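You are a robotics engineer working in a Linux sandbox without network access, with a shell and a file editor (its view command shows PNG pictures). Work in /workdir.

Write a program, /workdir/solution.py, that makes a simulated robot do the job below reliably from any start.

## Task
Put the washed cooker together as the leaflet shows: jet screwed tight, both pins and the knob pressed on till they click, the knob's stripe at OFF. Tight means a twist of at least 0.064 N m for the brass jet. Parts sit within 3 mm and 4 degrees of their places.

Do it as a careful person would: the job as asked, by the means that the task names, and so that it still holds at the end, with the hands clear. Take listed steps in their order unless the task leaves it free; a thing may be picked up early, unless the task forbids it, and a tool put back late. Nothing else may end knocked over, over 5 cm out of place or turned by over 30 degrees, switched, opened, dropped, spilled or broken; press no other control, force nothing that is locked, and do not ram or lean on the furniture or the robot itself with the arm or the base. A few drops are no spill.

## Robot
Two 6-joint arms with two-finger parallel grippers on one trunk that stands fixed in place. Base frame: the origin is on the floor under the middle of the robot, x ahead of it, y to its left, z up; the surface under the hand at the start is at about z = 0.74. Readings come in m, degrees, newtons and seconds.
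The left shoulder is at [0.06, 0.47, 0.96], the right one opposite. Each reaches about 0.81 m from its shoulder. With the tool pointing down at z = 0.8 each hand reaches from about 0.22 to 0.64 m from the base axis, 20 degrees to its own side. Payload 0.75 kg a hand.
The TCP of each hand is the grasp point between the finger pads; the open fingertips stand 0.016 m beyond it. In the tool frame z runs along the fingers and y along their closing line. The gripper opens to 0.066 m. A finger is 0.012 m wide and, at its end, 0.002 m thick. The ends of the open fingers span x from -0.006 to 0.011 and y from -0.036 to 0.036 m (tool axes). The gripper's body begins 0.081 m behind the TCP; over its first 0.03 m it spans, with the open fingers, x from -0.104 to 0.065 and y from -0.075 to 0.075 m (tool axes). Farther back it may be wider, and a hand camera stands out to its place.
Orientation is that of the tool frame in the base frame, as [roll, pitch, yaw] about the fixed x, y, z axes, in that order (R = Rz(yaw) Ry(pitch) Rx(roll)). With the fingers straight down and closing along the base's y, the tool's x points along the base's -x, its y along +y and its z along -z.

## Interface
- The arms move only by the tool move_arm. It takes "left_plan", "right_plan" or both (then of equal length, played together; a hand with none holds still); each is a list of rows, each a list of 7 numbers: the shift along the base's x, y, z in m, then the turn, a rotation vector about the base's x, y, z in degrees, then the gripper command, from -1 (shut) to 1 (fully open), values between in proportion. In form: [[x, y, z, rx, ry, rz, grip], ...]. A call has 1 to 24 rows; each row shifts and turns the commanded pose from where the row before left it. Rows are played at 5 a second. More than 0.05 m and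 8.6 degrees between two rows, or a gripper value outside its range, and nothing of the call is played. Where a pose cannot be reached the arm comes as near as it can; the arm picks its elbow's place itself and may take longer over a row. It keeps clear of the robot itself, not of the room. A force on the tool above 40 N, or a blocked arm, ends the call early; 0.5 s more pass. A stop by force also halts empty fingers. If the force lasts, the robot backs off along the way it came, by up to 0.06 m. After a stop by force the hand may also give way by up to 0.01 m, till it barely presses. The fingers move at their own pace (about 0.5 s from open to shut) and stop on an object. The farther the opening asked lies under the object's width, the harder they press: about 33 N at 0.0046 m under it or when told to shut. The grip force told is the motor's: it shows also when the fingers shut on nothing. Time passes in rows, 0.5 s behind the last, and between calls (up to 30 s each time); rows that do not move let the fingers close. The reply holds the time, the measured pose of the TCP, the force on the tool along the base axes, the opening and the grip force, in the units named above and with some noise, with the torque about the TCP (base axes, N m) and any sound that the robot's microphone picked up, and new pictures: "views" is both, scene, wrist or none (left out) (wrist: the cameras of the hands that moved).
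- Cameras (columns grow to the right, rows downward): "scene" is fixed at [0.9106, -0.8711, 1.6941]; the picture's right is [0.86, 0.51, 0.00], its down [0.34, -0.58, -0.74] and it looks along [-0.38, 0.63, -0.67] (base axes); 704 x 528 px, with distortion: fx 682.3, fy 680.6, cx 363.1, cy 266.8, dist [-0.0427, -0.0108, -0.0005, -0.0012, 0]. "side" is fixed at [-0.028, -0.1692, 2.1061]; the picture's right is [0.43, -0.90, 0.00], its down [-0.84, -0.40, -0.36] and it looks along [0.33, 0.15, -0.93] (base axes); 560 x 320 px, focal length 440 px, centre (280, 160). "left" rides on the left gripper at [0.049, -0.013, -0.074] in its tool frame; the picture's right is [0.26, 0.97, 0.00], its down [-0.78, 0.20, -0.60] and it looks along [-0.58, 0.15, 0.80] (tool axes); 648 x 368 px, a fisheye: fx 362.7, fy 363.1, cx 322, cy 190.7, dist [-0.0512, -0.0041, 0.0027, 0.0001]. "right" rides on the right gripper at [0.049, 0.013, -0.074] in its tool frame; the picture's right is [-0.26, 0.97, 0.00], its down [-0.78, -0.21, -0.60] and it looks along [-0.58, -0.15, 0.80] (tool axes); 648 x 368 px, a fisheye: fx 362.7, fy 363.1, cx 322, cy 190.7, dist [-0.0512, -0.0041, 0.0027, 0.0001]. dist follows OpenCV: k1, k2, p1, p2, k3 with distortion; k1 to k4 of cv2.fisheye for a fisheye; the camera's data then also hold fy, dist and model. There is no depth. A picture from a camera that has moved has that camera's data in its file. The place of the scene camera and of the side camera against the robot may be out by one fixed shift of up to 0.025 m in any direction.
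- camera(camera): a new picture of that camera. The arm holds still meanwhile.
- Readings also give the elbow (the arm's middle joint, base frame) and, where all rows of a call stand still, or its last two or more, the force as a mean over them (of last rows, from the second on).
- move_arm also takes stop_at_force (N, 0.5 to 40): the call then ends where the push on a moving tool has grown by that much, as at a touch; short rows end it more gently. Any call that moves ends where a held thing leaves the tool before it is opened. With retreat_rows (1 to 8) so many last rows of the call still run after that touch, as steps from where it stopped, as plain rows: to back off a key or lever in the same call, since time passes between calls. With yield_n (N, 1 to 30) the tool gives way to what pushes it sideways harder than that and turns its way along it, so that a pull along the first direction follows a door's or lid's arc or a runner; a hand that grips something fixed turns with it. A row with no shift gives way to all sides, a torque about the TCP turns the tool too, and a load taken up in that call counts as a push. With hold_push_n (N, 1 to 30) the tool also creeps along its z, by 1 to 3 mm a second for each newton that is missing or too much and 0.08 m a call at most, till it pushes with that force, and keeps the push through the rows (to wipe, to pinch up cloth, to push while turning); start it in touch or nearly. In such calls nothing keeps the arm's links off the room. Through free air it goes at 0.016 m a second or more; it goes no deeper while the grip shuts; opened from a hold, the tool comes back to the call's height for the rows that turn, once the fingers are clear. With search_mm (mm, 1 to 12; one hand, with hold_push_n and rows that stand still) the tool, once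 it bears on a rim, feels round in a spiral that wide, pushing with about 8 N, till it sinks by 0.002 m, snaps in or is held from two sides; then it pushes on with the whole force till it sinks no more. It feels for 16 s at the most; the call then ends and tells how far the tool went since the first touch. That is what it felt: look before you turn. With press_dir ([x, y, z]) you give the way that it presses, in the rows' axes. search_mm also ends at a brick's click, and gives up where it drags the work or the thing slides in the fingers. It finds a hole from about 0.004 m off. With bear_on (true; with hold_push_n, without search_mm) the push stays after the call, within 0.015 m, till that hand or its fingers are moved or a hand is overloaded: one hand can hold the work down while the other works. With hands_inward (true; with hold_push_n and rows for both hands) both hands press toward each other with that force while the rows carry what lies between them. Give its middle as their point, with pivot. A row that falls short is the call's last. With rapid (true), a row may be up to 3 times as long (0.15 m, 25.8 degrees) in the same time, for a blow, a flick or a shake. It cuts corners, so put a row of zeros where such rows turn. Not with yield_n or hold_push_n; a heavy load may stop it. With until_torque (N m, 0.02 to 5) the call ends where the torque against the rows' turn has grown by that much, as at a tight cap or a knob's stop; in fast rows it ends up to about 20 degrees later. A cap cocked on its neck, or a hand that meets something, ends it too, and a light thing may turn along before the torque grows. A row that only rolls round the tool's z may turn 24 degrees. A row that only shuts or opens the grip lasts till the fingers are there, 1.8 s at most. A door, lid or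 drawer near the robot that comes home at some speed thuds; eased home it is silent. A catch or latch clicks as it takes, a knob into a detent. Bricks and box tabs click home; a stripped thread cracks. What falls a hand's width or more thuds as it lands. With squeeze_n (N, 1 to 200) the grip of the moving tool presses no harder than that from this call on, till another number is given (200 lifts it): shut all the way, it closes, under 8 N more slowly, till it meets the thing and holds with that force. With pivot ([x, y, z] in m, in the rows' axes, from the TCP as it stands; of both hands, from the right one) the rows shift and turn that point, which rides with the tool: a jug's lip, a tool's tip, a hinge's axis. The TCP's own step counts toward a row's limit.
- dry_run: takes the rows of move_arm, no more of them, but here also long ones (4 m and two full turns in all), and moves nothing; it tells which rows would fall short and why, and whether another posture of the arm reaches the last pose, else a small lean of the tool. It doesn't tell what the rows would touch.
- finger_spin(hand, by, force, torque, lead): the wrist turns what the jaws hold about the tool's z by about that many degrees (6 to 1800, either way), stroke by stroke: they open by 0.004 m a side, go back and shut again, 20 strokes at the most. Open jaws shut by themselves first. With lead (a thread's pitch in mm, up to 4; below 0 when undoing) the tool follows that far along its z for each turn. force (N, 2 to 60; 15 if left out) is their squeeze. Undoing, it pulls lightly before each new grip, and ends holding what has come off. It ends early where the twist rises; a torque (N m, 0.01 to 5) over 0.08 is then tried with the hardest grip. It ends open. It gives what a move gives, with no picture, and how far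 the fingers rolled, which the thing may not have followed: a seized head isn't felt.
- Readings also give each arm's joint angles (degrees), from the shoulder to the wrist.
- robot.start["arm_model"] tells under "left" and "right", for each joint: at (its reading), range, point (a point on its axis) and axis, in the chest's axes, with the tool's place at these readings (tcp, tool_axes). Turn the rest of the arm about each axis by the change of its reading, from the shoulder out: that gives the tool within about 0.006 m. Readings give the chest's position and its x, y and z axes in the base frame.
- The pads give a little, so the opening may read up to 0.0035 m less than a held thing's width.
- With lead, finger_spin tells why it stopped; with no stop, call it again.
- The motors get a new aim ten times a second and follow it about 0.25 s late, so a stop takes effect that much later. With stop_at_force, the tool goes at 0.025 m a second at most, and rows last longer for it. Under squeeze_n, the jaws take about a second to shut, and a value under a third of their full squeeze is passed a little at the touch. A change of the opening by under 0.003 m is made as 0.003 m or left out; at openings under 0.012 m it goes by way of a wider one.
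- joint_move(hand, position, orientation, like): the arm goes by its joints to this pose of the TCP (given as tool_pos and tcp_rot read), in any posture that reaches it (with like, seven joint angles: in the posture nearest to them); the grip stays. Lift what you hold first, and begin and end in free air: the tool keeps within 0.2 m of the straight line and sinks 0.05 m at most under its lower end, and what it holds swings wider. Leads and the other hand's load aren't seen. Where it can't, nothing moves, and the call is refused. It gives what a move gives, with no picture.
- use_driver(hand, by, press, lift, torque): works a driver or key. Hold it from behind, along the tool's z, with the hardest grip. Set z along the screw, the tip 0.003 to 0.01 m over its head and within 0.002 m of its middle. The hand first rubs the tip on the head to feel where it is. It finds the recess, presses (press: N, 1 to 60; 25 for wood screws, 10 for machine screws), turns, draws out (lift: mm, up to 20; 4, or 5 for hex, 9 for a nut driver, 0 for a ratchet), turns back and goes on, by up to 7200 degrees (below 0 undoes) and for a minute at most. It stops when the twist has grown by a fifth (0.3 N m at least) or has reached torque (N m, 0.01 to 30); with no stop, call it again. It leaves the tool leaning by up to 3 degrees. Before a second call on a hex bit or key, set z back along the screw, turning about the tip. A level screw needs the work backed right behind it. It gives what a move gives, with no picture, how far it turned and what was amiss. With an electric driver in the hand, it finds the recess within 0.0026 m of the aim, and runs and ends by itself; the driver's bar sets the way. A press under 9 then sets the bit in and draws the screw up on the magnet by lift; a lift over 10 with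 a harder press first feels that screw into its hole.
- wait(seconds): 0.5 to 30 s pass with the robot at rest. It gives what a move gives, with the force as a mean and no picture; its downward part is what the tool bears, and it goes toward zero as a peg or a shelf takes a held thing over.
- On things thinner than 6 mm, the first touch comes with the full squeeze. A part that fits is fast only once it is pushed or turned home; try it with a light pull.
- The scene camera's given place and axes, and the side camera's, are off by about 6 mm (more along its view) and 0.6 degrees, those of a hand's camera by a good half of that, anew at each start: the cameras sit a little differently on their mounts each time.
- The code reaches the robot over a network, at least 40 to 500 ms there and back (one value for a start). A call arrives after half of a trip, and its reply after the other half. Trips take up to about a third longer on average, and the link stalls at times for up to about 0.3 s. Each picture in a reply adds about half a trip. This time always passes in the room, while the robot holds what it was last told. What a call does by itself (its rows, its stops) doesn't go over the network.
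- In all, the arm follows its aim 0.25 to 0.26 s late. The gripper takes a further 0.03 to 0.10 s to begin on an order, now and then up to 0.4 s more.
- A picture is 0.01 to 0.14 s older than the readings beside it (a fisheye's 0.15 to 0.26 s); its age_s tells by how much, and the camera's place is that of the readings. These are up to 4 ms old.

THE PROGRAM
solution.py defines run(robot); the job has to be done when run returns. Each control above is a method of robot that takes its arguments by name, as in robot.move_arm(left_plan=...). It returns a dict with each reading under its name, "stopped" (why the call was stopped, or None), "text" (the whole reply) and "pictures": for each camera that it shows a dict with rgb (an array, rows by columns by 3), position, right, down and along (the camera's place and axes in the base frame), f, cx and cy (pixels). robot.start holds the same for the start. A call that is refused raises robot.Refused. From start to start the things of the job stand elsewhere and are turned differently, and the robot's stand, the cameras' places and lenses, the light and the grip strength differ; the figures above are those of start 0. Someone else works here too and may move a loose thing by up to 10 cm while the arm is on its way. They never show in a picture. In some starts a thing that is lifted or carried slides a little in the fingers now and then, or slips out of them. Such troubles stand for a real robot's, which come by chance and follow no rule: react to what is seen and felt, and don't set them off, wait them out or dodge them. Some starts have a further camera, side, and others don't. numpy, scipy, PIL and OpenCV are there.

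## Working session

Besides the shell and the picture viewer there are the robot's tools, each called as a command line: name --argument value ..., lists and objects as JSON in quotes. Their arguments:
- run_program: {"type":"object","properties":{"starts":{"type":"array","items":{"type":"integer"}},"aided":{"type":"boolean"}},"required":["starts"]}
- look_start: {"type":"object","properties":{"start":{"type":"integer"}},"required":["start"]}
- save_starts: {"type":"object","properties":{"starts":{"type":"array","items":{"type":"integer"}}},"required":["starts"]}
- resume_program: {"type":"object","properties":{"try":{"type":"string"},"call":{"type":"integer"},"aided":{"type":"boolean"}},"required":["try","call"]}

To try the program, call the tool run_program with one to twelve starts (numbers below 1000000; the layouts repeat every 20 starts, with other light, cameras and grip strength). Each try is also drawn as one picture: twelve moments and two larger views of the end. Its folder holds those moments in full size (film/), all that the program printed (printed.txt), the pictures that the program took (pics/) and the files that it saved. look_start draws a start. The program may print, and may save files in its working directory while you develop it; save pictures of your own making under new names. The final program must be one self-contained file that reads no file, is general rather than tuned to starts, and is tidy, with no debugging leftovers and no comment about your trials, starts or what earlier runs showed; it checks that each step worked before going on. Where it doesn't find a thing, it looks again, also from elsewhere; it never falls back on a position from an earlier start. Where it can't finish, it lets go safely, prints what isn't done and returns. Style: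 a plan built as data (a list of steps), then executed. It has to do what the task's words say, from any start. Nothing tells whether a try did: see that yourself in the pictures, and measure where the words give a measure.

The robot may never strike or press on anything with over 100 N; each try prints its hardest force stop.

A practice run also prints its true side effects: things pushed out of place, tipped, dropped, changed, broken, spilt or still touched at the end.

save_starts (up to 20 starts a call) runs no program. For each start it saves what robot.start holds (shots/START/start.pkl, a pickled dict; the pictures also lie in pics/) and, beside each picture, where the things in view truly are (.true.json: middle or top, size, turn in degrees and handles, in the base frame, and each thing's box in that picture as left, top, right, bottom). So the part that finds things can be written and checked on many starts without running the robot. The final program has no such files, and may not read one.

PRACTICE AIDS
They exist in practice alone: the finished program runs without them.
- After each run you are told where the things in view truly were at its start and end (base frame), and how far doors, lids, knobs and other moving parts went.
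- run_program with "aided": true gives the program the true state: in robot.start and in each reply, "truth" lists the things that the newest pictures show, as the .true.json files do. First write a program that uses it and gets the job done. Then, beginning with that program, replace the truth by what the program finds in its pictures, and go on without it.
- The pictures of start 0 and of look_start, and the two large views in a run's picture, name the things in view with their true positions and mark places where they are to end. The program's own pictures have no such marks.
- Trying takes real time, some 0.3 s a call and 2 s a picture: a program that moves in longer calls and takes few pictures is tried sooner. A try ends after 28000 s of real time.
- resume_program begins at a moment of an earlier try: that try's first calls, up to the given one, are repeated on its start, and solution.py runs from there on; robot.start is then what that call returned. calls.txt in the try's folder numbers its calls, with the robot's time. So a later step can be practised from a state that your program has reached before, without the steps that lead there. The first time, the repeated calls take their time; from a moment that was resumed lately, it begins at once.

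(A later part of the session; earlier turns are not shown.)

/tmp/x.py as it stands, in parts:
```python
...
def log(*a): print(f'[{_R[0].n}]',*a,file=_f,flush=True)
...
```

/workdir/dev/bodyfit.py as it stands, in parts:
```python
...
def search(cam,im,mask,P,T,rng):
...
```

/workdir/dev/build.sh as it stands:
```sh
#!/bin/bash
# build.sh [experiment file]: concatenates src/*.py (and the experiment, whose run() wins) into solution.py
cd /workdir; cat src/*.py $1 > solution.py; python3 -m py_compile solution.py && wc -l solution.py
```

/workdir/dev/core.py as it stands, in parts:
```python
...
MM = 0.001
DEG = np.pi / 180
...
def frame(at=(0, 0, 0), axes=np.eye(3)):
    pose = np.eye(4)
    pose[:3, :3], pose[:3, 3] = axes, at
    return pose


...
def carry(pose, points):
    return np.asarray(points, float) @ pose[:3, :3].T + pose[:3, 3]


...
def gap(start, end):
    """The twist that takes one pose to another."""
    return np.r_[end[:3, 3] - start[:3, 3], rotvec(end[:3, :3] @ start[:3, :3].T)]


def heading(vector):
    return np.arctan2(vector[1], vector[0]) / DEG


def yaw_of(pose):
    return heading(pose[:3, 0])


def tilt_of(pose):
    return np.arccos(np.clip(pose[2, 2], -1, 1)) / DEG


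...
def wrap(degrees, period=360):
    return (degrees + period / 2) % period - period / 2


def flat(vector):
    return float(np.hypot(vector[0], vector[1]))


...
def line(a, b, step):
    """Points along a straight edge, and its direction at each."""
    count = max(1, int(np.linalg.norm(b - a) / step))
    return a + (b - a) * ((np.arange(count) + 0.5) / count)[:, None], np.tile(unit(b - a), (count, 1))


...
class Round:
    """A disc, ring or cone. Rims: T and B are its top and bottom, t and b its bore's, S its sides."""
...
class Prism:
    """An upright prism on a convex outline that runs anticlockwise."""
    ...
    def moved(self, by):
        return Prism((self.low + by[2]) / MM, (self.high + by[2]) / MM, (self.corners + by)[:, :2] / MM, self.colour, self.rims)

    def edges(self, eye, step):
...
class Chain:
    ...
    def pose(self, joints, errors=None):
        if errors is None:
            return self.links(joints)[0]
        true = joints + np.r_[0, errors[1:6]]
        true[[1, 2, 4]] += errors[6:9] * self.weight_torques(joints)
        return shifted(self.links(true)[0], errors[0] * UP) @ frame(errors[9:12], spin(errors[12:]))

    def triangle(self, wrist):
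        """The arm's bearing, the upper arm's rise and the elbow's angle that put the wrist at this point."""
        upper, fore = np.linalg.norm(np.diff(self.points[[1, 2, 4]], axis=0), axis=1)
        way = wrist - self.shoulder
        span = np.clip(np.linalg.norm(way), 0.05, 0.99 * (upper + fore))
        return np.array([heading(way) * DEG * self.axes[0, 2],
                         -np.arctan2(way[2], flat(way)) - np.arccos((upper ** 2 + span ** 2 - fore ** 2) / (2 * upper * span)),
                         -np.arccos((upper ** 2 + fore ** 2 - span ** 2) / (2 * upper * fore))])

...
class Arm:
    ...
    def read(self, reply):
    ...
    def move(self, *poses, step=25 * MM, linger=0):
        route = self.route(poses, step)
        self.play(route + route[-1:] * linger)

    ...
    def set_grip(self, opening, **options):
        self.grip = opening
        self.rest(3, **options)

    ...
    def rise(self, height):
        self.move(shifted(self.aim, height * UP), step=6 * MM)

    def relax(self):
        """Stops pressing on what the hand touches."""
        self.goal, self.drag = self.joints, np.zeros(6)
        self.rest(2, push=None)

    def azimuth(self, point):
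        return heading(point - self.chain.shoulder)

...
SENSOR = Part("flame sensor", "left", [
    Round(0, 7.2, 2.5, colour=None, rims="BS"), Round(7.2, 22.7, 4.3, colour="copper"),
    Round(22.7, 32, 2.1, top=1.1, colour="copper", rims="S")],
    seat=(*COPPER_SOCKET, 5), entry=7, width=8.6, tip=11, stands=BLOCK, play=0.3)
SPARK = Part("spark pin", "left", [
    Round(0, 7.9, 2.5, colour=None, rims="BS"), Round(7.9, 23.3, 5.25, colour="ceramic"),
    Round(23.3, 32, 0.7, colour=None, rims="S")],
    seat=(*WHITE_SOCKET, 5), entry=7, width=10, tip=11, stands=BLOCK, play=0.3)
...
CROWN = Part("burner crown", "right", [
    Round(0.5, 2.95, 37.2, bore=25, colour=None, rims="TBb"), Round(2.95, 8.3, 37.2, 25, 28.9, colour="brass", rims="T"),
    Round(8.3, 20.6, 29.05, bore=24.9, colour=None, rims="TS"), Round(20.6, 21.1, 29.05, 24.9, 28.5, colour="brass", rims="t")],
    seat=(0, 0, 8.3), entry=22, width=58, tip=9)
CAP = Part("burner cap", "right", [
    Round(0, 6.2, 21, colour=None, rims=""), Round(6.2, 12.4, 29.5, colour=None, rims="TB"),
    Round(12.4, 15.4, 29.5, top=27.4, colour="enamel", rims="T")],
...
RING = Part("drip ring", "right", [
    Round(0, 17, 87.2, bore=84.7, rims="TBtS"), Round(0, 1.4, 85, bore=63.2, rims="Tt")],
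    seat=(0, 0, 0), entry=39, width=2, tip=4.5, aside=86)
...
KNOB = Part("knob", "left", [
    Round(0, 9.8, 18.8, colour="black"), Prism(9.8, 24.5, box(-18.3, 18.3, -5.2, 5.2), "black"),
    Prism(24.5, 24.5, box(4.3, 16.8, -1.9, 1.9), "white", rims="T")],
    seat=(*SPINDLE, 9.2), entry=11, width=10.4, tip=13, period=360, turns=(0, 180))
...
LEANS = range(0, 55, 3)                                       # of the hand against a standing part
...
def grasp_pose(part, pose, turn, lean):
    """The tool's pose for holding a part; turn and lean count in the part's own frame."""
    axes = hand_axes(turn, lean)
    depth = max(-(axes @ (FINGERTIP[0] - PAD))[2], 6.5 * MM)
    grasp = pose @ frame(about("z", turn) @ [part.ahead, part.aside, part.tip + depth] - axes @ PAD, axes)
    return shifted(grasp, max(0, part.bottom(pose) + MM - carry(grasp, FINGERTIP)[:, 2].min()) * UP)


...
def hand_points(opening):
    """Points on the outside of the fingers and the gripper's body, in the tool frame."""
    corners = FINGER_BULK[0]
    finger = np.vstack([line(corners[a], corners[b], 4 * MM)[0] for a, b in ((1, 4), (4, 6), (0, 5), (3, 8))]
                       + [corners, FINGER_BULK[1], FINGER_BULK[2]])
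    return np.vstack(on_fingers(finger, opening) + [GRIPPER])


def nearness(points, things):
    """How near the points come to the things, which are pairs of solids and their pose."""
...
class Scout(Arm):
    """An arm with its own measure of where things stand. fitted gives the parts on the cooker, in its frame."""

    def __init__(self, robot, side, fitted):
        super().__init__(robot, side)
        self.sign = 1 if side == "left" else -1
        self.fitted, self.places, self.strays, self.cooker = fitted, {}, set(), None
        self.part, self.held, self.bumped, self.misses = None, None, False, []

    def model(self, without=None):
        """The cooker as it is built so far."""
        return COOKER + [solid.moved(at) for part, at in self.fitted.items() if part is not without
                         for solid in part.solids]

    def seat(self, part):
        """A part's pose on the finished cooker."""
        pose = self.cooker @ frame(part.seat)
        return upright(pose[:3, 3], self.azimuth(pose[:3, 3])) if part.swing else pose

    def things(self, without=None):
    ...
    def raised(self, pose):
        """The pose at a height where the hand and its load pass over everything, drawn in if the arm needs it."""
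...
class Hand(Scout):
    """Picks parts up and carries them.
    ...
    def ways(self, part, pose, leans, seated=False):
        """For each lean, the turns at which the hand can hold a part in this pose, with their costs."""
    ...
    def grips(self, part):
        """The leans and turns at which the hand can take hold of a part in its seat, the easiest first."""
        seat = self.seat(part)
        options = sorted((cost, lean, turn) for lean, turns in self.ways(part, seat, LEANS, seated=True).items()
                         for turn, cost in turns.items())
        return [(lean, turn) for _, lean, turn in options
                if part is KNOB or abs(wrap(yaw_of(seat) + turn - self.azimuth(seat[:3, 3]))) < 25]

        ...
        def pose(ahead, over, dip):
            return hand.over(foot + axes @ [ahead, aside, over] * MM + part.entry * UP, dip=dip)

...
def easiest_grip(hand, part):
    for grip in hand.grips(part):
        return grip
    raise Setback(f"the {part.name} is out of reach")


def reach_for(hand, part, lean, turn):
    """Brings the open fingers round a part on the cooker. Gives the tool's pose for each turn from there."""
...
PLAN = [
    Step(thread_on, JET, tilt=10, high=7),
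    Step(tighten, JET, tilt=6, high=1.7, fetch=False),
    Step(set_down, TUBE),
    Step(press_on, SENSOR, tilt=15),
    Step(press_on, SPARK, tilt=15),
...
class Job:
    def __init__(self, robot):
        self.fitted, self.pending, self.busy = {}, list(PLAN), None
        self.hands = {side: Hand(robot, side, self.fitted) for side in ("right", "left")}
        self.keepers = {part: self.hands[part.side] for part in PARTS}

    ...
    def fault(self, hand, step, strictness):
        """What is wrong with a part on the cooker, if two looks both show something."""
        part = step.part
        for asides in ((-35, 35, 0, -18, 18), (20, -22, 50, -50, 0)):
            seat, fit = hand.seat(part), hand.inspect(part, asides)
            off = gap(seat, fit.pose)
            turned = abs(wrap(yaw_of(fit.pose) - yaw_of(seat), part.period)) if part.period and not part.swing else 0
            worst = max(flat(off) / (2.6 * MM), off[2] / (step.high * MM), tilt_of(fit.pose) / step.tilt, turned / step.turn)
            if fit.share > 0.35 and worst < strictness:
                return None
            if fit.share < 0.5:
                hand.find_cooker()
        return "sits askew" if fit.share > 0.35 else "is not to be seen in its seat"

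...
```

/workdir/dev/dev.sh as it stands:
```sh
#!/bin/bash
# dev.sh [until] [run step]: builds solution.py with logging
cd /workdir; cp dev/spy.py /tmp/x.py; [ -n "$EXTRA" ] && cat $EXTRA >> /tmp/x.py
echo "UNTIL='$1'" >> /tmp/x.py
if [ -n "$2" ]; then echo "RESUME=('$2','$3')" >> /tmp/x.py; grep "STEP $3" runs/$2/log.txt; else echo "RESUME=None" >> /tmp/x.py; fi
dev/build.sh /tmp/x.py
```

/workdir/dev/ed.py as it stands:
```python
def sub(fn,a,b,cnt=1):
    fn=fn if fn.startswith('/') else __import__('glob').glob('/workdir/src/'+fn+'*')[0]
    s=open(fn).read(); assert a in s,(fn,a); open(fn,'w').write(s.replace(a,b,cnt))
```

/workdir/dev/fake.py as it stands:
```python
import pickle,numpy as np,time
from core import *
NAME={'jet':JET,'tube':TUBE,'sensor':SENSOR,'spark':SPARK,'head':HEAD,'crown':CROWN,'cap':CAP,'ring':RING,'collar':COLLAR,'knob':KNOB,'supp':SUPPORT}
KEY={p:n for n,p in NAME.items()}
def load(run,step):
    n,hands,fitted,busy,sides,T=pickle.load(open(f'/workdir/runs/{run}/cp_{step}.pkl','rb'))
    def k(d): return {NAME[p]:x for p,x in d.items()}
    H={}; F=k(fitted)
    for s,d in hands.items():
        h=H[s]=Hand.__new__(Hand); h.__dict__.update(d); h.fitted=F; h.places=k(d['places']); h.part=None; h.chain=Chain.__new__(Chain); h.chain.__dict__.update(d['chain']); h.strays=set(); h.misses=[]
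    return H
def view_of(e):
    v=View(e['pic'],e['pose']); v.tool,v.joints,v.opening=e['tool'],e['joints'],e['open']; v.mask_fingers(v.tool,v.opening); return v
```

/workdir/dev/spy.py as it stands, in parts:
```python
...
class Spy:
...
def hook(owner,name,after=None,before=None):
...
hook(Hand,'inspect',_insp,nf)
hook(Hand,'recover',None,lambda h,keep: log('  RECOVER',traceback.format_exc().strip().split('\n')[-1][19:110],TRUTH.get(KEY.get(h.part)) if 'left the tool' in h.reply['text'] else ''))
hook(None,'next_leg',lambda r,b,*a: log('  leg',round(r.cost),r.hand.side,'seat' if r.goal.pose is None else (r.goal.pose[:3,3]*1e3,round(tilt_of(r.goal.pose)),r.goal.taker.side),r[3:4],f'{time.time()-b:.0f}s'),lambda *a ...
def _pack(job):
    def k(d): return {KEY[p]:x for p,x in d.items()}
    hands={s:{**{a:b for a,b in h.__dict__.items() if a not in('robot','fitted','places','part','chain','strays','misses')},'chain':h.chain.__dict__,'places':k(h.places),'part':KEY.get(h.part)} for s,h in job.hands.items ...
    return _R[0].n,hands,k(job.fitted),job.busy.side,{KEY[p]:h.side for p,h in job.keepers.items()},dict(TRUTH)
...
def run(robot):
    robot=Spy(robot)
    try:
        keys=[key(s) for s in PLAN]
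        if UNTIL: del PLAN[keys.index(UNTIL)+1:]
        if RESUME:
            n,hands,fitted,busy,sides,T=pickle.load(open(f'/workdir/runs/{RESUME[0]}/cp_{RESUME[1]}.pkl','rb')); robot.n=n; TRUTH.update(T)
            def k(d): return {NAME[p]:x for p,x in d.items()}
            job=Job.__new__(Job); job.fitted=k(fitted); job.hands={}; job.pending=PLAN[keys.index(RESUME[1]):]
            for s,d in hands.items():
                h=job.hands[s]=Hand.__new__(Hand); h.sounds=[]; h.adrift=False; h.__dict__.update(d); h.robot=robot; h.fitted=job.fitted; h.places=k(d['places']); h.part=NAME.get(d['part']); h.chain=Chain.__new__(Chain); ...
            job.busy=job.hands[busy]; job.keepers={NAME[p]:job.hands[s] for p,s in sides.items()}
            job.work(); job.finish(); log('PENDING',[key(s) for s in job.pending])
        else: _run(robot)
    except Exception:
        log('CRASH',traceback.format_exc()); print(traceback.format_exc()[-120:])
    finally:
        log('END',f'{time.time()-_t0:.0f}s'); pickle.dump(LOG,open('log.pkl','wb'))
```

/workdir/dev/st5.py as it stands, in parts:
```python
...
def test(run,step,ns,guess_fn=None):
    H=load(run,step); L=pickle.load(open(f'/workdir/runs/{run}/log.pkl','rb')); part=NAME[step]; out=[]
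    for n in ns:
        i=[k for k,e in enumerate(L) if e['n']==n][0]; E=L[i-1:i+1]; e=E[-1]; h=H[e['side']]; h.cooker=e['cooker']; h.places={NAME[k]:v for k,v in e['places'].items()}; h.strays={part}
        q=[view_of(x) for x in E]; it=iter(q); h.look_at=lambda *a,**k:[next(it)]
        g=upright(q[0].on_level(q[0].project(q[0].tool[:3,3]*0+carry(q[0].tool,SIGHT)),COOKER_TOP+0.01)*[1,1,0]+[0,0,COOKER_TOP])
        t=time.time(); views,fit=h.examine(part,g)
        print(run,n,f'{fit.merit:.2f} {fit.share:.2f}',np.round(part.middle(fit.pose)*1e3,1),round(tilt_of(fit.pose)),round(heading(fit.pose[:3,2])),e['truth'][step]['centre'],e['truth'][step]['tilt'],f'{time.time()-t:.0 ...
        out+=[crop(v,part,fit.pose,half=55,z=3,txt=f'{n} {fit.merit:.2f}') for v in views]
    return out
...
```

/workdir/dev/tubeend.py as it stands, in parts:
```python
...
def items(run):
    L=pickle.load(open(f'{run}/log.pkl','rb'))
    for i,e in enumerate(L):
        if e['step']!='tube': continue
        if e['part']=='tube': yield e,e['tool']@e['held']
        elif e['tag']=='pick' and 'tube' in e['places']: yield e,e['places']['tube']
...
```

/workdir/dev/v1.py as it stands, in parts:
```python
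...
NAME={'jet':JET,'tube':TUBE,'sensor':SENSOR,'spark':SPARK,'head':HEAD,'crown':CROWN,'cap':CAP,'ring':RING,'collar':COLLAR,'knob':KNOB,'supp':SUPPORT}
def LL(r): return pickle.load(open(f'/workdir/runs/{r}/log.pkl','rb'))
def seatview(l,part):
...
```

```bash
cd /workdir/dev; python3 - <<'EOF'
from fake import *
import glob,re
for r in ('047_start202','047_start205'):
    L=pickle.load(open(f'/workdir/runs/{r}/log.pkl','rb'))
    print(r,[(e['n'],e['step'],e['tag'],e['truth']['sensor']['tilt'],e['truth']['spark']['tilt']) for e in L if e['step'] in('cap','ring')])
for d in sorted(glob.glob('/workdir/runs/04[57]*')):
    r=d.split('/')[-1]
    t=open(d+'/log.txt').read(); s=t[t.index('STEP ring'):]; s=s[:s.index('STEP sensorR')]
    m=re.findall(r'pick lean (\S+) skew \S+ azimuth (\S+) radial \S+ facing (\S+)',s)[-1]
    H=load(r,'ring'); h=H['right']; lean,fac=int(m[0]),int(m[2])
    seat=h.seat(RING); g=grasp_pose(RING,seat,fac-yaw_of(seat),lean)
    cl=[nearness(carry(g,hand_points(RING.opening)),[(p.solids,h.seat(p))])*1e3 for p in (SENSOR,SPARK)]
    L=pickle.load(open(d+'/log.pkl','rb')); e=[e for e in L if e['step']=='ring'][-1]; e0=[e for e in L if e['step']=='ring'][0]
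    print(r,'lean',lean,'finger at',round(wrap(fac+90-yaw_of(seat))),'clear',np.round(cl,1),'tilts',[(x['truth']['sensor']['tilt'],x['truth']['spark']['tilt']) for x in (e0,e)])
EOF
```

```text
047_start202 [(505, 'cap', 'examine', 0, 1), (509, 'cap', 'pick', 0, 1), (521, 'cap', 'pick', 0, 1), (525, 'cap', 'attempt', 0, 1), (538, 'cap', 'inspect', 0, 1), (541, 'cap', 'inspect', 0, 1), (544, 'ring', 'examine', 0, 1), (549, 'ring', 'pick', 0, 1), (561, 'ring', 'pick', 0, 1), (564, 'ring', 'attempt', 0, 1), (583, 'ring', 'inspect', 0, 11), (586, 'ring', 'inspect', 0, 11)]
047_start205 [(585, 'cap', 'examine', 1, 1), (589, 'cap', 'pick', 1, 1), (601, 'cap', 'pick', 1, 1), (605, 'cap', 'attempt', 1, 1), (621, 'cap', 'inspect', 1, 1), (624, 'cap', 'inspect', 1, 1), (627, 'ring', 'examine', 1, 1), (632, 'ring', 'pick', 1, 1), (644, 'ring', 'pick', 1, 1), (647, 'ring', 'attempt', 1, 1), (667, 'ring', 'inspect', 7, 1), (670, 'ring', 'inspect', 7, 1)]
045_start137 lean 0 finger at 174 clear [33.7 19.5] tilts [(2, 1), (2, 1)]
045_start60 lean -24 finger at -102 clear [12.1 79.5] tilts [(1, 1), (1, 1)]
045_start64 lean 12 finger at -174 clear [17.5 37.2] tilts [(1, 1), (1, 1)]
045_start65 lean 0 finger at -150 clear [ 6.3 52.4] tilts [(1, 1), (1, 1)]
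045_start66 lean 0 finger at -174 clear [22.4 30.6] tilts [(0, 1), (0, 1)]
045_start67 lean 0 finger at 174 clear [33.3 19.9] tilts [(1, 1), (1, 1)]
045_start68 lean 0 finger at 174 clear [33.1 20.1] tilts [(1, 1), (1, 1)]
045_start69 lean 0 finger at 162 clear [43.6 12.2] tilts [(1, 2), (1, 2)]
045_start70 lean 0 finger at -174 clear [22.7 30.3] tilts [(1, 1), (1, 1)]
045_start73 lean 0 finger at 162 clear [44.  11.9] tilts [(1, 1), (1, 1)]
045_start78 lean 12 finger at 114 clear [76.7  7.2] tilts [(0, 0), (0, 0)]
045_start92 lean 24 finger at 174 clear [11.1 30.8] tilts [(0, 1), (0, 1)]
047_start202 lean 0 finger at 138 clear [63.9 11.8] tilts [(0, 1), (0, 11)]
047_start205 lean 0 finger at -150 clear [ 6.5 51.8] tilts [(1, 1), (7, 1)]
047_start209 lean 0 finger at 162 clear [43.8 12. ] tilts [(1, 1), (1, 1)]
```

```bash
cd /workdir/dev; python3 - <<'EOF'
from fake import *
import glob
for d in sorted(glob.glob('/workdir/runs/04[57]*')):
    r=d.split('/')[-1]
    H=load(r,'sensorR'); o=r[4:]
    for p in (SENSOR,SPARK):
        for s,h in H.items():
            seat=h.seat(p); W=h.ways(p,seat,LEANS,seated=True)
            best={}
            for lean,ts in W.items():
                for t,c in ts.items():
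                    if c<best.get(t,(1e9,))[0]: best[t]=(c,lean)
            inward=heading(-p.seat)
            o+=f"\n   {KEY[p]} {s} rad {wrap(h.azimuth(seat[:3,3])-yaw_of(seat)-inward):.0f}: "+' '.join(f"{wrap(t-inward):.0f}({c:.0f})" for t,(c,l) in sorted(best.items(),key=lambda kv:wrap(kv[0]-inward)))
    print(o)
EOF
```

```text
start137
   sensor right rad -5: -141(38) -81(38) -69(39) -57(34) -45(30) -33(21) -21(11) -9(6) 3(6) 15(8) 27(16) 39(26) 51(34) 63(38) 75(40) 135(41)
   sensor left rad -102: -69(40) -57(43)
   spark right rad 91: 33(35) 45(33) 57(33) 69(36)
   spark left rad -8: -63(39) -51(32) -39(30) -27(21) -15(9) -3(9) 9(13) 21(18) 33(28) 45(34) 57(37)
start60
   sensor right rad 5: -45(34) -33(32) -21(23) -9(18) 3(16) 15(17) 27(27) 39(31) 51(33) 63(45)
   sensor left rad -90: -81(31) -69(33) -57(31) -45(33) -33(35)
   spark right rad 99: 
   spark left rad 5: -63(41) -51(34) -39(27) -27(19) -15(10) -3(6) 9(5) 21(11) 33(23) 45(32) 57(35) 69(42)
start64
   sensor right rad 2: -69(50) -57(35) -45(33) -33(28) -21(17) -9(14) 3(12) 15(14) 27(22) 39(31) 51(33) 63(38)
   sensor left rad -97: -81(31) -69(34) -57(32) -45(34) -33(37)
   spark right rad 96: 57(39) 69(39)
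   spark left rad -2: -147(36) -63(40) -51(33) -39(26) -27(16) -15(5) -3(3) 9(5) 21(12) 33(22) 45(33) 57(36) 69(43) 141(40)
start65
   sensor right rad -2: -69(40) -57(34) -45(32) -33(25) -21(14) -9(12) 3(11) 15(13) 27(20) 39(30) 51(34) 63(38)
   sensor left rad -95: -69(41) -57(42)
   spark right rad 93: 45(34) 57(33) 69(36)
   spark left rad -1: -63(48) -51(34) -39(32) -27(26) -15(16) -3(12) 9(15) 21(21) 33(31) 45(33) 57(36)
start66
   sensor right rad 0: -141(39) -81(39) -69(40) -57(35) -45(30) -33(22) -21(12) -9(8) 3(7) 15(9) 27(16) 39(25) 51(33) 63(37) 75(40) 135(40)
   sensor left rad -98: -69(36) -57(33) -45(35)
   spark right rad 95: 33(36) 45(34) 57(33) 69(37)
   spark left rad -4: -63(39) -51(33) -39(26) -27(18) -15(8) -3(7) 9(9) 21(13) 33(25) 45(33) 57(37) 69(44)
start67
   sensor right rad 7: -81(40) -69(41) -57(36) -45(31) -33(23) -21(13) -9(8) 3(6) 15(6) 27(15) 39(24) 51(32) 63(36) 75(39) 135(39) 147(35)
   sensor left rad -98: -81(32) -69(34) -57(32) -45(34)
   spark right rad 101: 33(37) 45(34) 57(34) 69(38) 153(35) 165(40)
   spark left rad -3: -147(36) -63(39) -51(33) -39(26) -27(16) -15(7) -3(5) 9(7) 21(12) 33(23) 45(33) 57(37) 69(43) 141(40)
start68
   sensor right rad 7: -81(40) -69(41) -57(36) -45(31) -33(23) -21(13) -9(8) 3(6) 15(6) 27(15) 39(24) 51(32) 63(36) 75(39) 135(39) 147(35)
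   sensor left rad -95: -69(35) -57(33) -45(34)
   spark right rad 101: 33(37) 45(34) 57(34) 69(37) 153(39) 165(40)
   spark left rad -0: -63(40) -51(33) -39(29) -27(20) -15(11) -3(9) 9(10) 21(15) 33(25) 45(33) 57(36) 69(43)
start69
   sensor right rad 6: -81(40) -69(41) -57(36) -45(31) -33(23) -21(13) -9(7) 3(6) 15(7) 27(15) 39(25) 51(33) 63(36) 75(39) 135(39) 147(35)
   sensor left rad -99: -81(34) -69(35) -57(33) -45(35)
   spark right rad 101: 21(39) 33(34) 45(34) 57(34) 69(37) 153(23) 165(20) 177(29)
   spark left rad -5: -63(39) -51(33) -39(25) -27(15) -15(7) -3(5) 9(7) 21(13) 33(23) 45(33) 57(37) 69(44)
start70
   sensor right rad 7: -81(40) -69(41) -57(36) -45(31) -33(23) -21(13) -9(8) 3(6) 15(6) 27(15) 39(24) 51(32) 63(36) 75(39) 135(39) 147(35)
   sensor left rad -102: -177(20) -165(16) -153(18) -141(26) -81(30) -69(34) -57(33) -45(32) -33(28) -21(23)
   spark right rad 101: 45(35) 57(34) 69(37)
   spark left rad -7: -147(35) -63(39) -51(32) -39(25) -27(15) -15(5) -3(4) 9(6) 21(13) 33(23) 45(34) 57(37) 69(44)
start73
   sensor right rad -4: -141(39) -81(38) -69(39) -57(34) -45(30) -33(21) -21(11) -9(6) 3(6) 15(8) 27(16) 39(26) 51(34) 63(38) 75(40) 135(41)
   sensor left rad -99: 
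   spark right rad 91: 21(36) 33(35) 45(33) 57(33) 69(36) 153(40)
   spark left rad -5: -51(33) -39(31) -27(29) -15(17) -3(16) 9(19) 21(25) 33(32) 45(34)
start78
   sensor right rad -86: -69(34) -57(31) -45(33) -33(38)
   sensor left rad -177: -177(18) -165(24) -153(34) 159(31) 171(20)
   spark right rad 10: -51(35) -39(33) -27(25) -15(16) -3(12) 9(10) 21(15) 33(27) 45(31) 57(35) 69(42)
   spark left rad -92: -171(38) -159(25) -147(32) -63(35) -51(32) -39(31) -27(26) -15(25)
start92
   sensor right rad 6: -45(34) -33(32) -21(23) -9(18) 3(16) 15(17) 27(27) 39(31) 51(33) 63(43)
   sensor left rad -94: -165(21) -153(21) -141(30) -81(28) -69(33) -57(32) -45(31) -33(27) -21(22)
   spark right rad 100: 
   spark left rad 1: -63(40) -51(34) -39(26) -27(16) -15(6) -3(4) 9(4) 21(12) 33(22) 45(32) 57(36) 69(43) 141(40)
start202
   sensor right rad 3: -141(40) -81(39) -69(40) -57(35) -45(31) -33(23) -21(12) -9(7) 3(5) 15(7) 27(15) 39(25) 51(33) 63(37) 75(39) 135(40) 147(35)
   sensor left rad -103: -69(38) -57(38)
   spark right rad 98: -171(17) -159(23) -147(32) -39(41) -27(31) -15(20) -3(18) 9(17) 21(20) 33(27) 45(34) 57(34) 69(37) 141(25) 153(18) 165(13) 177(15)
   spark left rad -10: -63(38) -51(32) -39(27) -27(19) -15(9) -3(9) 9(11) 21(16) 33(26) 45(34) 57(38)
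start205
   sensor right rad -2: -69(40) -57(34) -45(32) -33(25) -21(14) -9(12) 3(11) 15(13) 27(20) 39(30) 51(34) 63(38)
   sensor left rad -95: -69(41) -57(42)
   spark right rad 93: 45(34) 57(33) 69(37)
   spark left rad -1: -63(45) -51(33) -39(32) -27(26) -15(16) -3(12) 9(14) 21(21) 33(31) 45(33) 57(36)
start209
   sensor right rad 6: -81(40) -69(41) -57(35) -45(31) -33(23) -21(13) -9(7) 3(6) 15(7) 27(15) 39(25) 51(33) 63(37) 75(39) 135(40) 147(35)
   sensor left rad -100: -81(34) -69(35) -57(33) -45(35)
   spark right rad 100: 21(38) 33(34) 45(34) 57(34) 69(37) 153(24) 165(20) 177(29)
   spark left rad -5: -63(39) -51(33) -39(25) -27(15) -15(6) -3(5) 9(7) 21(13) 33(23) 45(33) 57(37) 69(44)
```

```bash
cd /workdir; awk '/STEP sensorS/{p=1} /STEP head/{p=0} p' runs/045_start60/log.txt | cut -c1-170; awk '/STEP sensorS/{p=1} /STEP head/{p=0} p' runs/045_start92/log.txt | cut -c1-170; cat dev/ed.py; grep -h "sink" runs/04[57]*/log.txt | python3 -c "
import sys,re,numpy as np
A=np.array([[float(x) for x in re.search(r'sink \[(.*?)\]',l).group(1).split()] for l in sys.stdin if 'T-seat' not in l])
print(len(A)); print(np.round(np.percentile(np.hypot(A[:,0],A[:,1]),[50,90,97,100]),1), np.round(np.percentile(A[:,2],[0,3,10,50,90,97,100]),1)); print(A[(abs(A[:,2])>2.4)|(np.hypot(A[:,0],A[:,1])>2.2)])"
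```

```text
[418] STEP sensorS 869s
[422]   find_cooker right [ 0.1  0.3  0.   0.   0.  -0.2]
[424]   see_cooker True [ 0.1 -0.1  0.   0.   0.   0.1] 368/0.73
[431]   settle 7 [-1.   0.5 -0.4  0.   0.2  0.3]
[433]   sink [ 1.   1.6 24.2  0.5 -0.5  0.4] F [3.8, 4.3, 1.6] 368/0.73
[433]   RECOVER  the fingers met something beside the flame sensor 
[436]   again sensorS 1
[440]   find_cooker left [-0.7  0.   0.   0.   0.  -0. ]
[442]   see_cooker True [ 0.4 -0.1  0.   0.   0.   0.1] 378/0.76
[443]   settle 1 [ 0.5  0.   0.3 -0.  -0.3 -0.1]
[450]   sink [-0.6 -0.1 -0.3  0.3 -0.3  0.2] F [-1.2, 2.5, 1.0] 378/0.76
[456]   left T-seat [ 0.2  0.3 -0.5] yaw -171 Ttilt 1 -> T-seat [ 0.2  0.3 -0.5] yaw -171 Ttilt 1
[465]   inspect [ 0.  -0.   0.3] [ 0.3 -1.  -0. ] 136/0.78 cooker 336/0.74 355/0. | T-seat [ 0.2  0.3 -0.5] yaw -171 Ttilt 1
[465] STEP sparkS 932s
[469]   find_cooker right [-0.1  0.   0.   0.   0.  -0.1]
[471]   see_cooker True [-0.1  0.1  0.   0.   0.  -0.1] 298/0.67
[475]   settle 4 [0.2 0.2 0.4 0.  0.4 0. ]
[477]   sink [ 1.   1.9 25.2  0.8 -0.2  0.2] F [3.3, 5.2, 1.5] 298/0.67
[477]   RECOVER  the fingers met something beside the spark pin 
[480]   again sparkS 1
[484]   find_cooker left [-0.4 -0.1  0.   0.   0.  -0.2]
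[486]   see_cooker True [0.2 0.3 0.  0.  0.  0. ] 337/0.67
[489]   settle 3 [ 0.2 -0.6 -0.8 -0.2 -0.  -0. ]
[496]   sink [-0.3  0.1  1.5  0.1  0.1 -0.1] F [0.8, -0.9, 2.8] 337/0.67
[502]   left T-seat [0.3 0.4 0.5] yaw -158 Ttilt 1 -> T-seat [0.3 0.4 0.5] yaw -158 Ttilt 1
[511]   inspect [-0.2  0.3  0.1] [ 0.1  1.7 -0. ] 121/0.66 cooker 401/0.76 376/0. | T-seat [0.3 0.4 0.5] yaw -158 Ttilt 1
[379] STEP sensorS 899s
[383]   find_cooker right [0.4 0.  0.  0.  0.  0.1]
[385]   see_cooker True [-0.3  0.2  0.   0.   0.   0.1] 328/0.67
[387]   settle 2 [ 0.2 -0.1 -0.8 -0.5 -0.1 -0.2]
[394]   sink [-0.7 -1.7 -3.8 -0.5  0.4  0. ] F [7.8, 11.2, -1.3] 328/0.67
[400]   left T-seat [-1.3  1.2  0.5] yaw 150 Ttilt 6 -> T-seat [-1.3  1.2  0.5] yaw 150 Ttilt 6
[409]   inspect [ 0.1 -0.5  0.8] [-5.6 -3.1 -0. ] 119/0.67 cooker 304/0.68 352/0. | T-seat [-1.3  1.2  0.5] yaw 150 Ttilt 6
[418]   inspect [ 0.2 -0.5  1. ] [-5.6 -3.9  0. ] 114/0.67 cooker 368/0.70 304/0. | T-seat [-1.3  1.2  0.5] yaw 150 Ttilt 6
[418]   RECOVER  the flame sensor sits askew 
[421]   again sensorS 1
[425]   find_cooker left [ 0.7  0.1  0.   0.   0.  -0.1]
[427]   see_cooker True [0. 0. 0. 0. 0. 0.] 374/0.76
[429]   settle 2 [ 0.3 -0.3 -0.4  0.1 -0.  -0. ]
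[436]   sink [-0.7  0.4 -0.4  0.   0.2  0.1] F [2.2, -2.6, 1.5] 374/0.76
[442]   left T-seat [-1.3  1.2  0.5] yaw 150 Ttilt 6 -> T-seat [-1.3  1.2  0.5] yaw 150 Ttilt 6
[451]   inspect [ 0.2 -0.5  0.9] [-4.7 -3.  -0. ] 126/0.75 cooker 305/0.74 324/0. | T-seat [-1.3  1.2  0.5] yaw 150 Ttilt 6
[460]   inspect [ 0.3 -0.9  0.9] [-5.9 -3.7 -0. ] 118/0.71 cooker 356/0.68 364/0. | T-seat [-1.3  1.2  0.5] yaw 150 Ttilt 6
[460]   RECOVER  the flame sensor sits askew 
[463]   again sensorS 2
[467]   find_cooker right [ 0.3 -0.3  0.   0.   0.  -0. ]
[469]   see_cooker True [-0.   0.2  0.   0.   0.  -0.1] 304/0.66
[470]   settle 1 [ 0.5 -0.6  0.3 -0.2 -0.  -0.2]
[477]   sink [ 0.4 -0.5 -0.  -0.1 -0.1 -0.3] F [1.2, 2.7, 2.7] 304/0.66
[483]   left T-seat [0.7 0.2 0.5] yaw 151 Ttilt 2 -> T-seat [-0.3  0.2  0.5] yaw 151 Ttilt 2
[492]   inspect [-0.1  0.2  1. ] [-0.6  1.5  0. ] 126/0.71 cooker 314/0.70 353/0. | T-seat [-0.3  0.2  0.5] yaw 151 Ttilt 2
[492] STEP sparkS 1045s
[494]   see_cooker True [-0.2 -0.5  0.   0.   0.   0.1] 266/0.64
[496]   settle 2 [-0.4 -0.6  0.3 -0.2  0.1 -0.1]
[503]   sink [-0.   0.1 -0.2 -0.2  0.2 -0. ] F [-8.7, -12.4, 1.0] 266/0.64
[509]   left T-seat [0.9 0.2 0.5] yaw 167 Ttilt 1 -> T-seat [0.9 0.2 0.5] yaw 167 Ttilt 1
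[518]   inspect [ 0.1 -0.1  0.4] [-0.5  0.6 -0. ] 123/0.64 cooker 353/0.70 300/0. | T-seat [0.9 0.2 0.5] yaw 167 Ttilt 1
def sub(fn,a,b,cnt=1):
    fn=fn if fn.startswith('/') else __import__('glob').glob('/workdir/src/'+fn+'*')[0]
    s=open(fn).read(); assert a in s,(fn,a); open(fn,'w').write(s.replace(a,b,cnt))
265
[0.7 1.6 2.1 3.4] [-3.8 -1.7 -0.9  0.1  1.4  2.4 25.2]
[[-1.6 -1.  -3.1 -0.2 -0.1 -0.3]
 [-0.5  1.5 -3.1  0.1  0.4  0.7]
 [ 1.   1.6 24.2  0.5 -0.5  0.4]
 [ 1.   1.9 25.2  0.8 -0.2  0.2]
 [ 1.1 -0.4  2.5 -0.1 -0.2 -0.1]
 [-2.2  1.  -0.5  0.1  0.   0.1]
 [ 1.9  1.9  2.6  0.5 -0.3  0. ]
 [ 2.   0.3  2.6 -0.1  0.1 -0.7]
 [-3.3 -0.8 -2.2 -0.1  0.2 -0.1]
 [-0.6 -0.9  2.6  0.1  0.1  0.1]
 [ 0.1 -0.7 -3.6 -0.3  0.1 -0.2]
 [-2.3  0.2 -0.9  0.1 -0.  -0.7]
 [ 2.2 -0.3  2.4  0.1 -0.3 -0.7]
 [-0.7 -1.7 -3.8 -0.5  0.4  0. ]
 [ 1.9 -2.5  2.4 -0.4 -0.4 -0.3]
 [ 1.7  0.5  2.9  0.  -0.1  0.1]
 [ 2.6  0.7  1.1  0.  -0.7 -0. ]
 [ 0.3 -0.4 -2.6 -0.3  0.3  0.3]]
```

```bash
cd /workdir/dev; cp -r ../src ../tmp/src_v3; python3 - <<'EOF'
from ed import sub
sub('i','''        """Opens the fingers and takes them straight up."""
        self.relax()
        self.set_grip(part.opening)
        self.rise(max(part.height - part.tip, 10 * MM) + 8 * MM)
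''','''        """Opens the fingers a little and takes them straight up, till they can open wide without meeting anything."""
        self.relax()
        self.set_grip(part.opening)
        self.rise(max(part.height - part.tip, 10 * MM) + 8 * MM)
        self.move(self.raised(self.aim), step=12 * MM, linger=1)
''')
sub('i','''    def grips(self, part):
        """The leans and turns at which the hand can take hold of a part in its seat, the easiest first."""
        seat = self.seat(part)
        options = sorted((cost, lean, turn) for lean, turns in self.ways(part, seat, LEANS, seated=True).items()
                         for turn, cost in turns.items())
        return [(lean, turn) for _, lean, turn in options
                if part is KNOB or abs(wrap(yaw_of(seat) + turn - self.azimuth(seat[:3, 3]))) < 25]
''','''    def grips(self, part, toward=None):
        """The leans and turns at which the hand can take hold of a part in its seat, the best first.

        If the part tilts toward some azimuth, the best are those at which the fingers close along that line.
        """
        seat, options = self.seat(part), []
        for lean, turns in self.ways(part, seat, LEANS, seated=True).items():
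            for turn, cost in turns.items():
                azimuth = yaw_of(seat) + turn
                if part is KNOB or abs(wrap(azimuth - self.azimuth(seat[:3, 3]))) < (25 if toward is None else 48):
                    options.append((cost + (0 if toward is None else 150 * abs(np.cos((azimuth - toward) * DEG))), lean, turn))
        return [(lean, turn) for _, lean, turn in sorted(options)]
''')
EOF
grep -n "grips\|easiest_grip" ../src/*.py
```

```text
../src/i_hand.py:29:    def grips(self, part, toward=None):
../src/j_fit.py:103:def easiest_grip(hand, part):
../src/j_fit.py:104:    for grip in hand.grips(part):
../src/j_fit.py:125:    reach_for(hand, part, *easiest_grip(hand, part))
../src/j_fit.py:164:    grip, strokes = easiest_grip(hand, part), 0
../src/k_job.py:100:        able = [hand for hand in self.hands.values() if not step.fetch and hand.grips(part)] or [self.keepers[part]]
```

```bash
cd /workdir/dev; python3 - <<'EOF'
from ed import sub
sub('i','''                if part is KNOB or abs(wrap(azimuth - self.azimuth(seat[:3, 3]))) < (25 if toward is None else 48):
                    options.append((cost + (0 if toward is None else 150 * abs(np.cos((azimuth - toward) * DEG))), lean, turn))
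''','''                tilt_left = 0 if toward is None else max(abs(np.cos((azimuth - toward) * DEG)), 0.3)
                if part is KNOB or abs(wrap(azimuth - self.azimuth(seat[:3, 3]))) < (25 if toward is None else 48):
                    options.append((cost + 150 * tilt_left, lean, turn))
''')
sub('j_fit','''def easiest_grip(hand, part):
    for grip in hand.grips(part):
''','''def best_grip(hand, part, toward=None):
    for grip in hand.grips(part, toward):
''')
sub('j_fit','reach_for(hand, part, *easiest_grip(hand, part))','reach_for(hand, part, *best_grip(hand, part, hand.tilts.get(part)))')
sub('j_fit','easiest_grip(hand, part), 0','best_grip(hand, part), 0')
sub('h','''    """An arm with its own measure of where things stand. fitted gives the parts on the cooker, in its frame."""

    def __init__(self, robot, side, fitted):
        super().__init__(robot, side)
        self.sign = 1 if side == "left" else -1
        self.fitted, self.places, self.strays, self.cooker = fitted, {}, set(), None
''','''    """An arm with its own measure of where things stand.

    Both arms share fitted, the places of the parts on the cooker in its frame, and tilts, the azimuths toward which
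    such parts were last seen to tilt.
    """

    def __init__(self, robot, side, fitted, tilts):
        super().__init__(robot, side)
        self.sign = 1 if side == "left" else -1
        self.fitted, self.tilts, self.places, self.strays, self.cooker = fitted, tilts, {}, set(), None
''')
sub('k','''        self.fitted, self.pending, self.busy = {}, list(PLAN), None
        self.hands = {side: Hand(robot, side, self.fitted) for side in ("right", "left")}
''','''        self.fitted, self.tilts, self.pending, self.busy = {}, {}, list(PLAN), None
        self.hands = {side: Hand(robot, side, self.fitted, self.tilts) for side in ("right", "left")}
''')
sub('k','''            off = gap(seat, fit.pose)
''','''            off = gap(seat, fit.pose)
            self.tilts[part] = heading(fit.pose[:3, 2]) if tilt_of(fit.pose) > 3 else None
''')
sub('b','''        return Prism((self.low + by[2]) / MM, (self.high + by[2]) / MM, (self.corners + by)[:, :2] / MM, self.colour, self.rims)
''','''        low, high = (self.low + by[2]) / MM, (self.high + by[2]) / MM
        return Prism(low, high, (self.corners + by)[:, :2] / MM, self.colour, self.rims)
''')
sub('d','''        return np.array([heading(way) * DEG * self.axes[0, 2],
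                         -np.arctan2(way[2], flat(way)) - np.arccos((upper ** 2 + span ** 2 - fore ** 2) / (2 * upper * span)),
''','''        rise = np.arctan2(way[2], flat(way)) + np.arccos((upper ** 2 + span ** 2 - fore ** 2) / (2 * upper * span))
        return np.array([heading(way) * DEG * self.axes[0, 2], -rise,
''')
sub('e','''    Round(0.5, 2.95, 37.2, bore=25, colour=None, rims="TBb"), Round(2.95, 8.3, 37.2, 25, 28.9, colour="brass", rims="T"),
    Round(8.3, 20.6, 29.05, bore=24.9, colour=None, rims="TS"), Round(20.6, 21.1, 29.05, 24.9, 28.5, colour="brass", rims="t")],
''','''    Round(0.5, 2.95, 37.2, bore=25, colour=None, rims="TBb"),
    Round(2.95, 8.3, 37.2, bore=25, top=28.9, colour="brass", rims="T"),
    Round(8.3, 20.6, 29.05, bore=24.9, colour=None, rims="TS"),
    Round(20.6, 21.1, 29.05, bore=24.9, top=28.5, colour="brass", rims="t")],
''')
sub('/workdir/dev/spy.py',"job.fitted=k(fitted); job.hands={};","job.fitted=k(fitted); job.tilts={}; job.hands={};")
sub('/workdir/dev/spy.py',"h.fitted=job.fitted;","h.fitted=job.fitted; h.tilts=job.tilts;")
sub('/workdir/dev/spy.py',"not in('robot','fitted',","not in('robot','fitted','tilts',")
sub('/workdir/dev/spy.py',"hook(Hand,'recover',","hook(None,'best_grip',lambda r,b,h,p,toward=None: log('  grip',h.side,r[0],'azimuth',round(wrap(r[1]+yaw_of(h.seat(p)))),'radial',round(h.azimuth(h.seat(p)[:3,3])),'toward',toward and round(toward)))\nhook(Hand,'recover',")
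EOF
cd ..; dev/dev.sh sparkR 047_start202 sparkR
```

```text
[595] STEP sparkR 830s
2070 solution.py
```

resume_program --try "047_start202" --call 595 --aided true

```text
start 202: the program ran to its end; ended at 1209 s after 89 calls; force stops 0; side effects: none; picture: runs/048_start202/film.png
truly, at the start (base frame, m): spare cooker body middle [0.41, -0.058, 0.785], turned -90.0 degrees; mixing tube middle [0.52, -0.479, 0.761], turned -89.0 degrees; burner head middle [0.299, -0.293, 0.755], turned -89.0 degrees; brass burner crown middle [0.301, -0.395, 0.754], turned -89.0 degrees; burner cap middle [0.355, -0.479, 0.751], turned -89.0 degrees; drip ring middle [0.47, -0.34, 0.753], turned -89.0 degrees; spare pan support middle [0.446, 0.259, 0.774], turned 165.0 degrees; knob collar middle [0.283, 0.327, 0.748], turned -89.0 degrees; brass jet middle [0.44, -0.48, 0.754], turned 91.0 degrees; spare cooker knob middle [0.284, 0.253, 0.756], turned -89.0 degrees; spark pin middle [0.285, 0.144, 0.765], turned 91.0 degrees; flame sensor middle [0.285, 0.184, 0.765], turned 91.0 degrees; pin block middle [0.285, 0.164, 0.75], turned -89.0 degrees; pan support tray middle [0.402, 0.24, 0.747], turned -89.0 degrees; burner tray middle [0.408, -0.378, 0.747], turned -89.0 degrees; cooker leaflet middle [0.704, -0.139, 0.873], turned -85.0 degrees
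truly, at the end (base frame, m): spare cooker body middle [0.411, -0.058, 0.785], turned -90.0 degrees; mixing tube middle [0.436, -0.058, 0.809], turned -41.0 degrees; burner head middle [0.436, -0.059, 0.818], turned -77.0 degrees; brass burner crown middle [0.436, -0.059, 0.828], turned -65.0 degrees; burner cap middle [0.436, -0.058, 0.84], turned 20.0 degrees; drip ring middle [0.437, -0.058, 0.819], turned -88.0 degrees; spare pan support middle [0.446, 0.259, 0.774], turned 165.0 degrees; knob collar middle [0.283, 0.327, 0.748], turned -89.0 degrees; spare cooker knob middle [0.284, 0.253, 0.756], turned -89.0 degrees; spark pin middle [0.4, -0.021, 0.831], turned 96.0 degrees; flame sensor middle [0.399, -0.095, 0.83], turned 42.0 degrees; burner tray middle [0.408, -0.378, 0.747], turned -89.0 degrees; pan support tray middle [0.402, 0.24, 0.747], turned -89.0 degrees; pin block middle [0.286, 0.165, 0.75], turned -88.0 degrees; blue t-shirt middle [0.463, 0.7, 0.772], its own corners (two of the hem, then the upper outer ends) [[0.384, 0.695, 0.741], [0.456, 0.704, 0.741], [0.512, 0.601, 0.741], [0.408, 0.776, 0.741]], the middle of its top edge [0.547, 0.677, 0.745], 20% lying open
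spark pin: the spark pin sits askew
```

```bash
cd /workdir; cut -c1-170 runs/048_start202/log.txt; dev/dev.sh sensorR 047_start205 sensorR
```

```text
[595] STEP sparkR 659s
[599]   find_cooker left [ 0.6 -0.8  0.   0.   0.   0.1]
[608]   inspect [-0.3  0.7  0.5] [6.9 8.5 0. ] 152/0.83 cooker 505/0.65 411/0. | T-seat [ 2.3 -2.  -0.5] yaw -177 Ttilt 11
[617]   inspect [-0.2  0.9  0.4] [7.1 8.7 0. ] 152/0.80 cooker 491/0.63 506/0. | T-seat [ 2.3 -2.  -0.5] yaw -177 Ttilt 11
[617]   grip left 21 azimuth -96 radial -55 toward -39
[619]   see_cooker True [ 0.1  0.2  0.   0.   0.  -0.3] 457/0.60
[620]   settle 1 [-0.3  0.1 -0.2 -0.2 -0.  -0.2]
[627]   sink [-0.  -0.3  1.1 -0.3 -0.2 -0.5] F [0.9, -1.8, 2.4] 457/0.60
[634]   left T-seat [ 0.3 -1.   0.5] yaw -174 Ttilt 7 -> T-seat [ 0.3 -1.   0.5] yaw -174 Ttilt 7
[643]   inspect [0.2 0.8 0.6] [ 6.3 -1.8  0. ] 144/0.78 cooker 508/0.66 402/0. | T-seat [ 0.3 -1.   0.5] yaw -174 Ttilt 7
[652]   inspect [0.5 0.6 0.3] [ 6.  -1.6 -0. ] 139/0.78 cooker 487/0.62 514/0. | T-seat [ 0.3 -1.   0.5] yaw -174 Ttilt 7
[652]   RECOVER  the spark pin sits askew 
[655]   again sparkR 1
[655]   grip left 9 azimuth -25 radial -55 toward -106
[657]   see_cooker True [-0.5 -0.2  0.   0.   0.   0.2] 381/0.58
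[659]   settle 2 [ 0.1  0.3 -0.5  0.1  0.  -0.2]
[666]   sink [ 0.4 -0.4  0.3 -0.3 -0.4  0.1] F [0.9, -1.7, 3.8] 381/0.58
[673]   left T-seat [1.3 0.  0.5] yaw -174 Ttilt 1 -> T-seat [1.3 0.  0.5] yaw -174 Ttilt 1
[682]   inspect [ 0.1 -0.   0.3] [-1.8  0.7  0. ] 137/0.76 cooker 497/0.65 409/0. | T-seat [1.3 0.  0.5] yaw -174 Ttilt 1
[684] PENDING []
[684] END 754s
[670] STEP sensorR 1080s
2070 solution.py
```

```bash
cd /workdir; dev/dev.sh; cp -r src tmp/src_v4
```

```text
2070 solution.py
```

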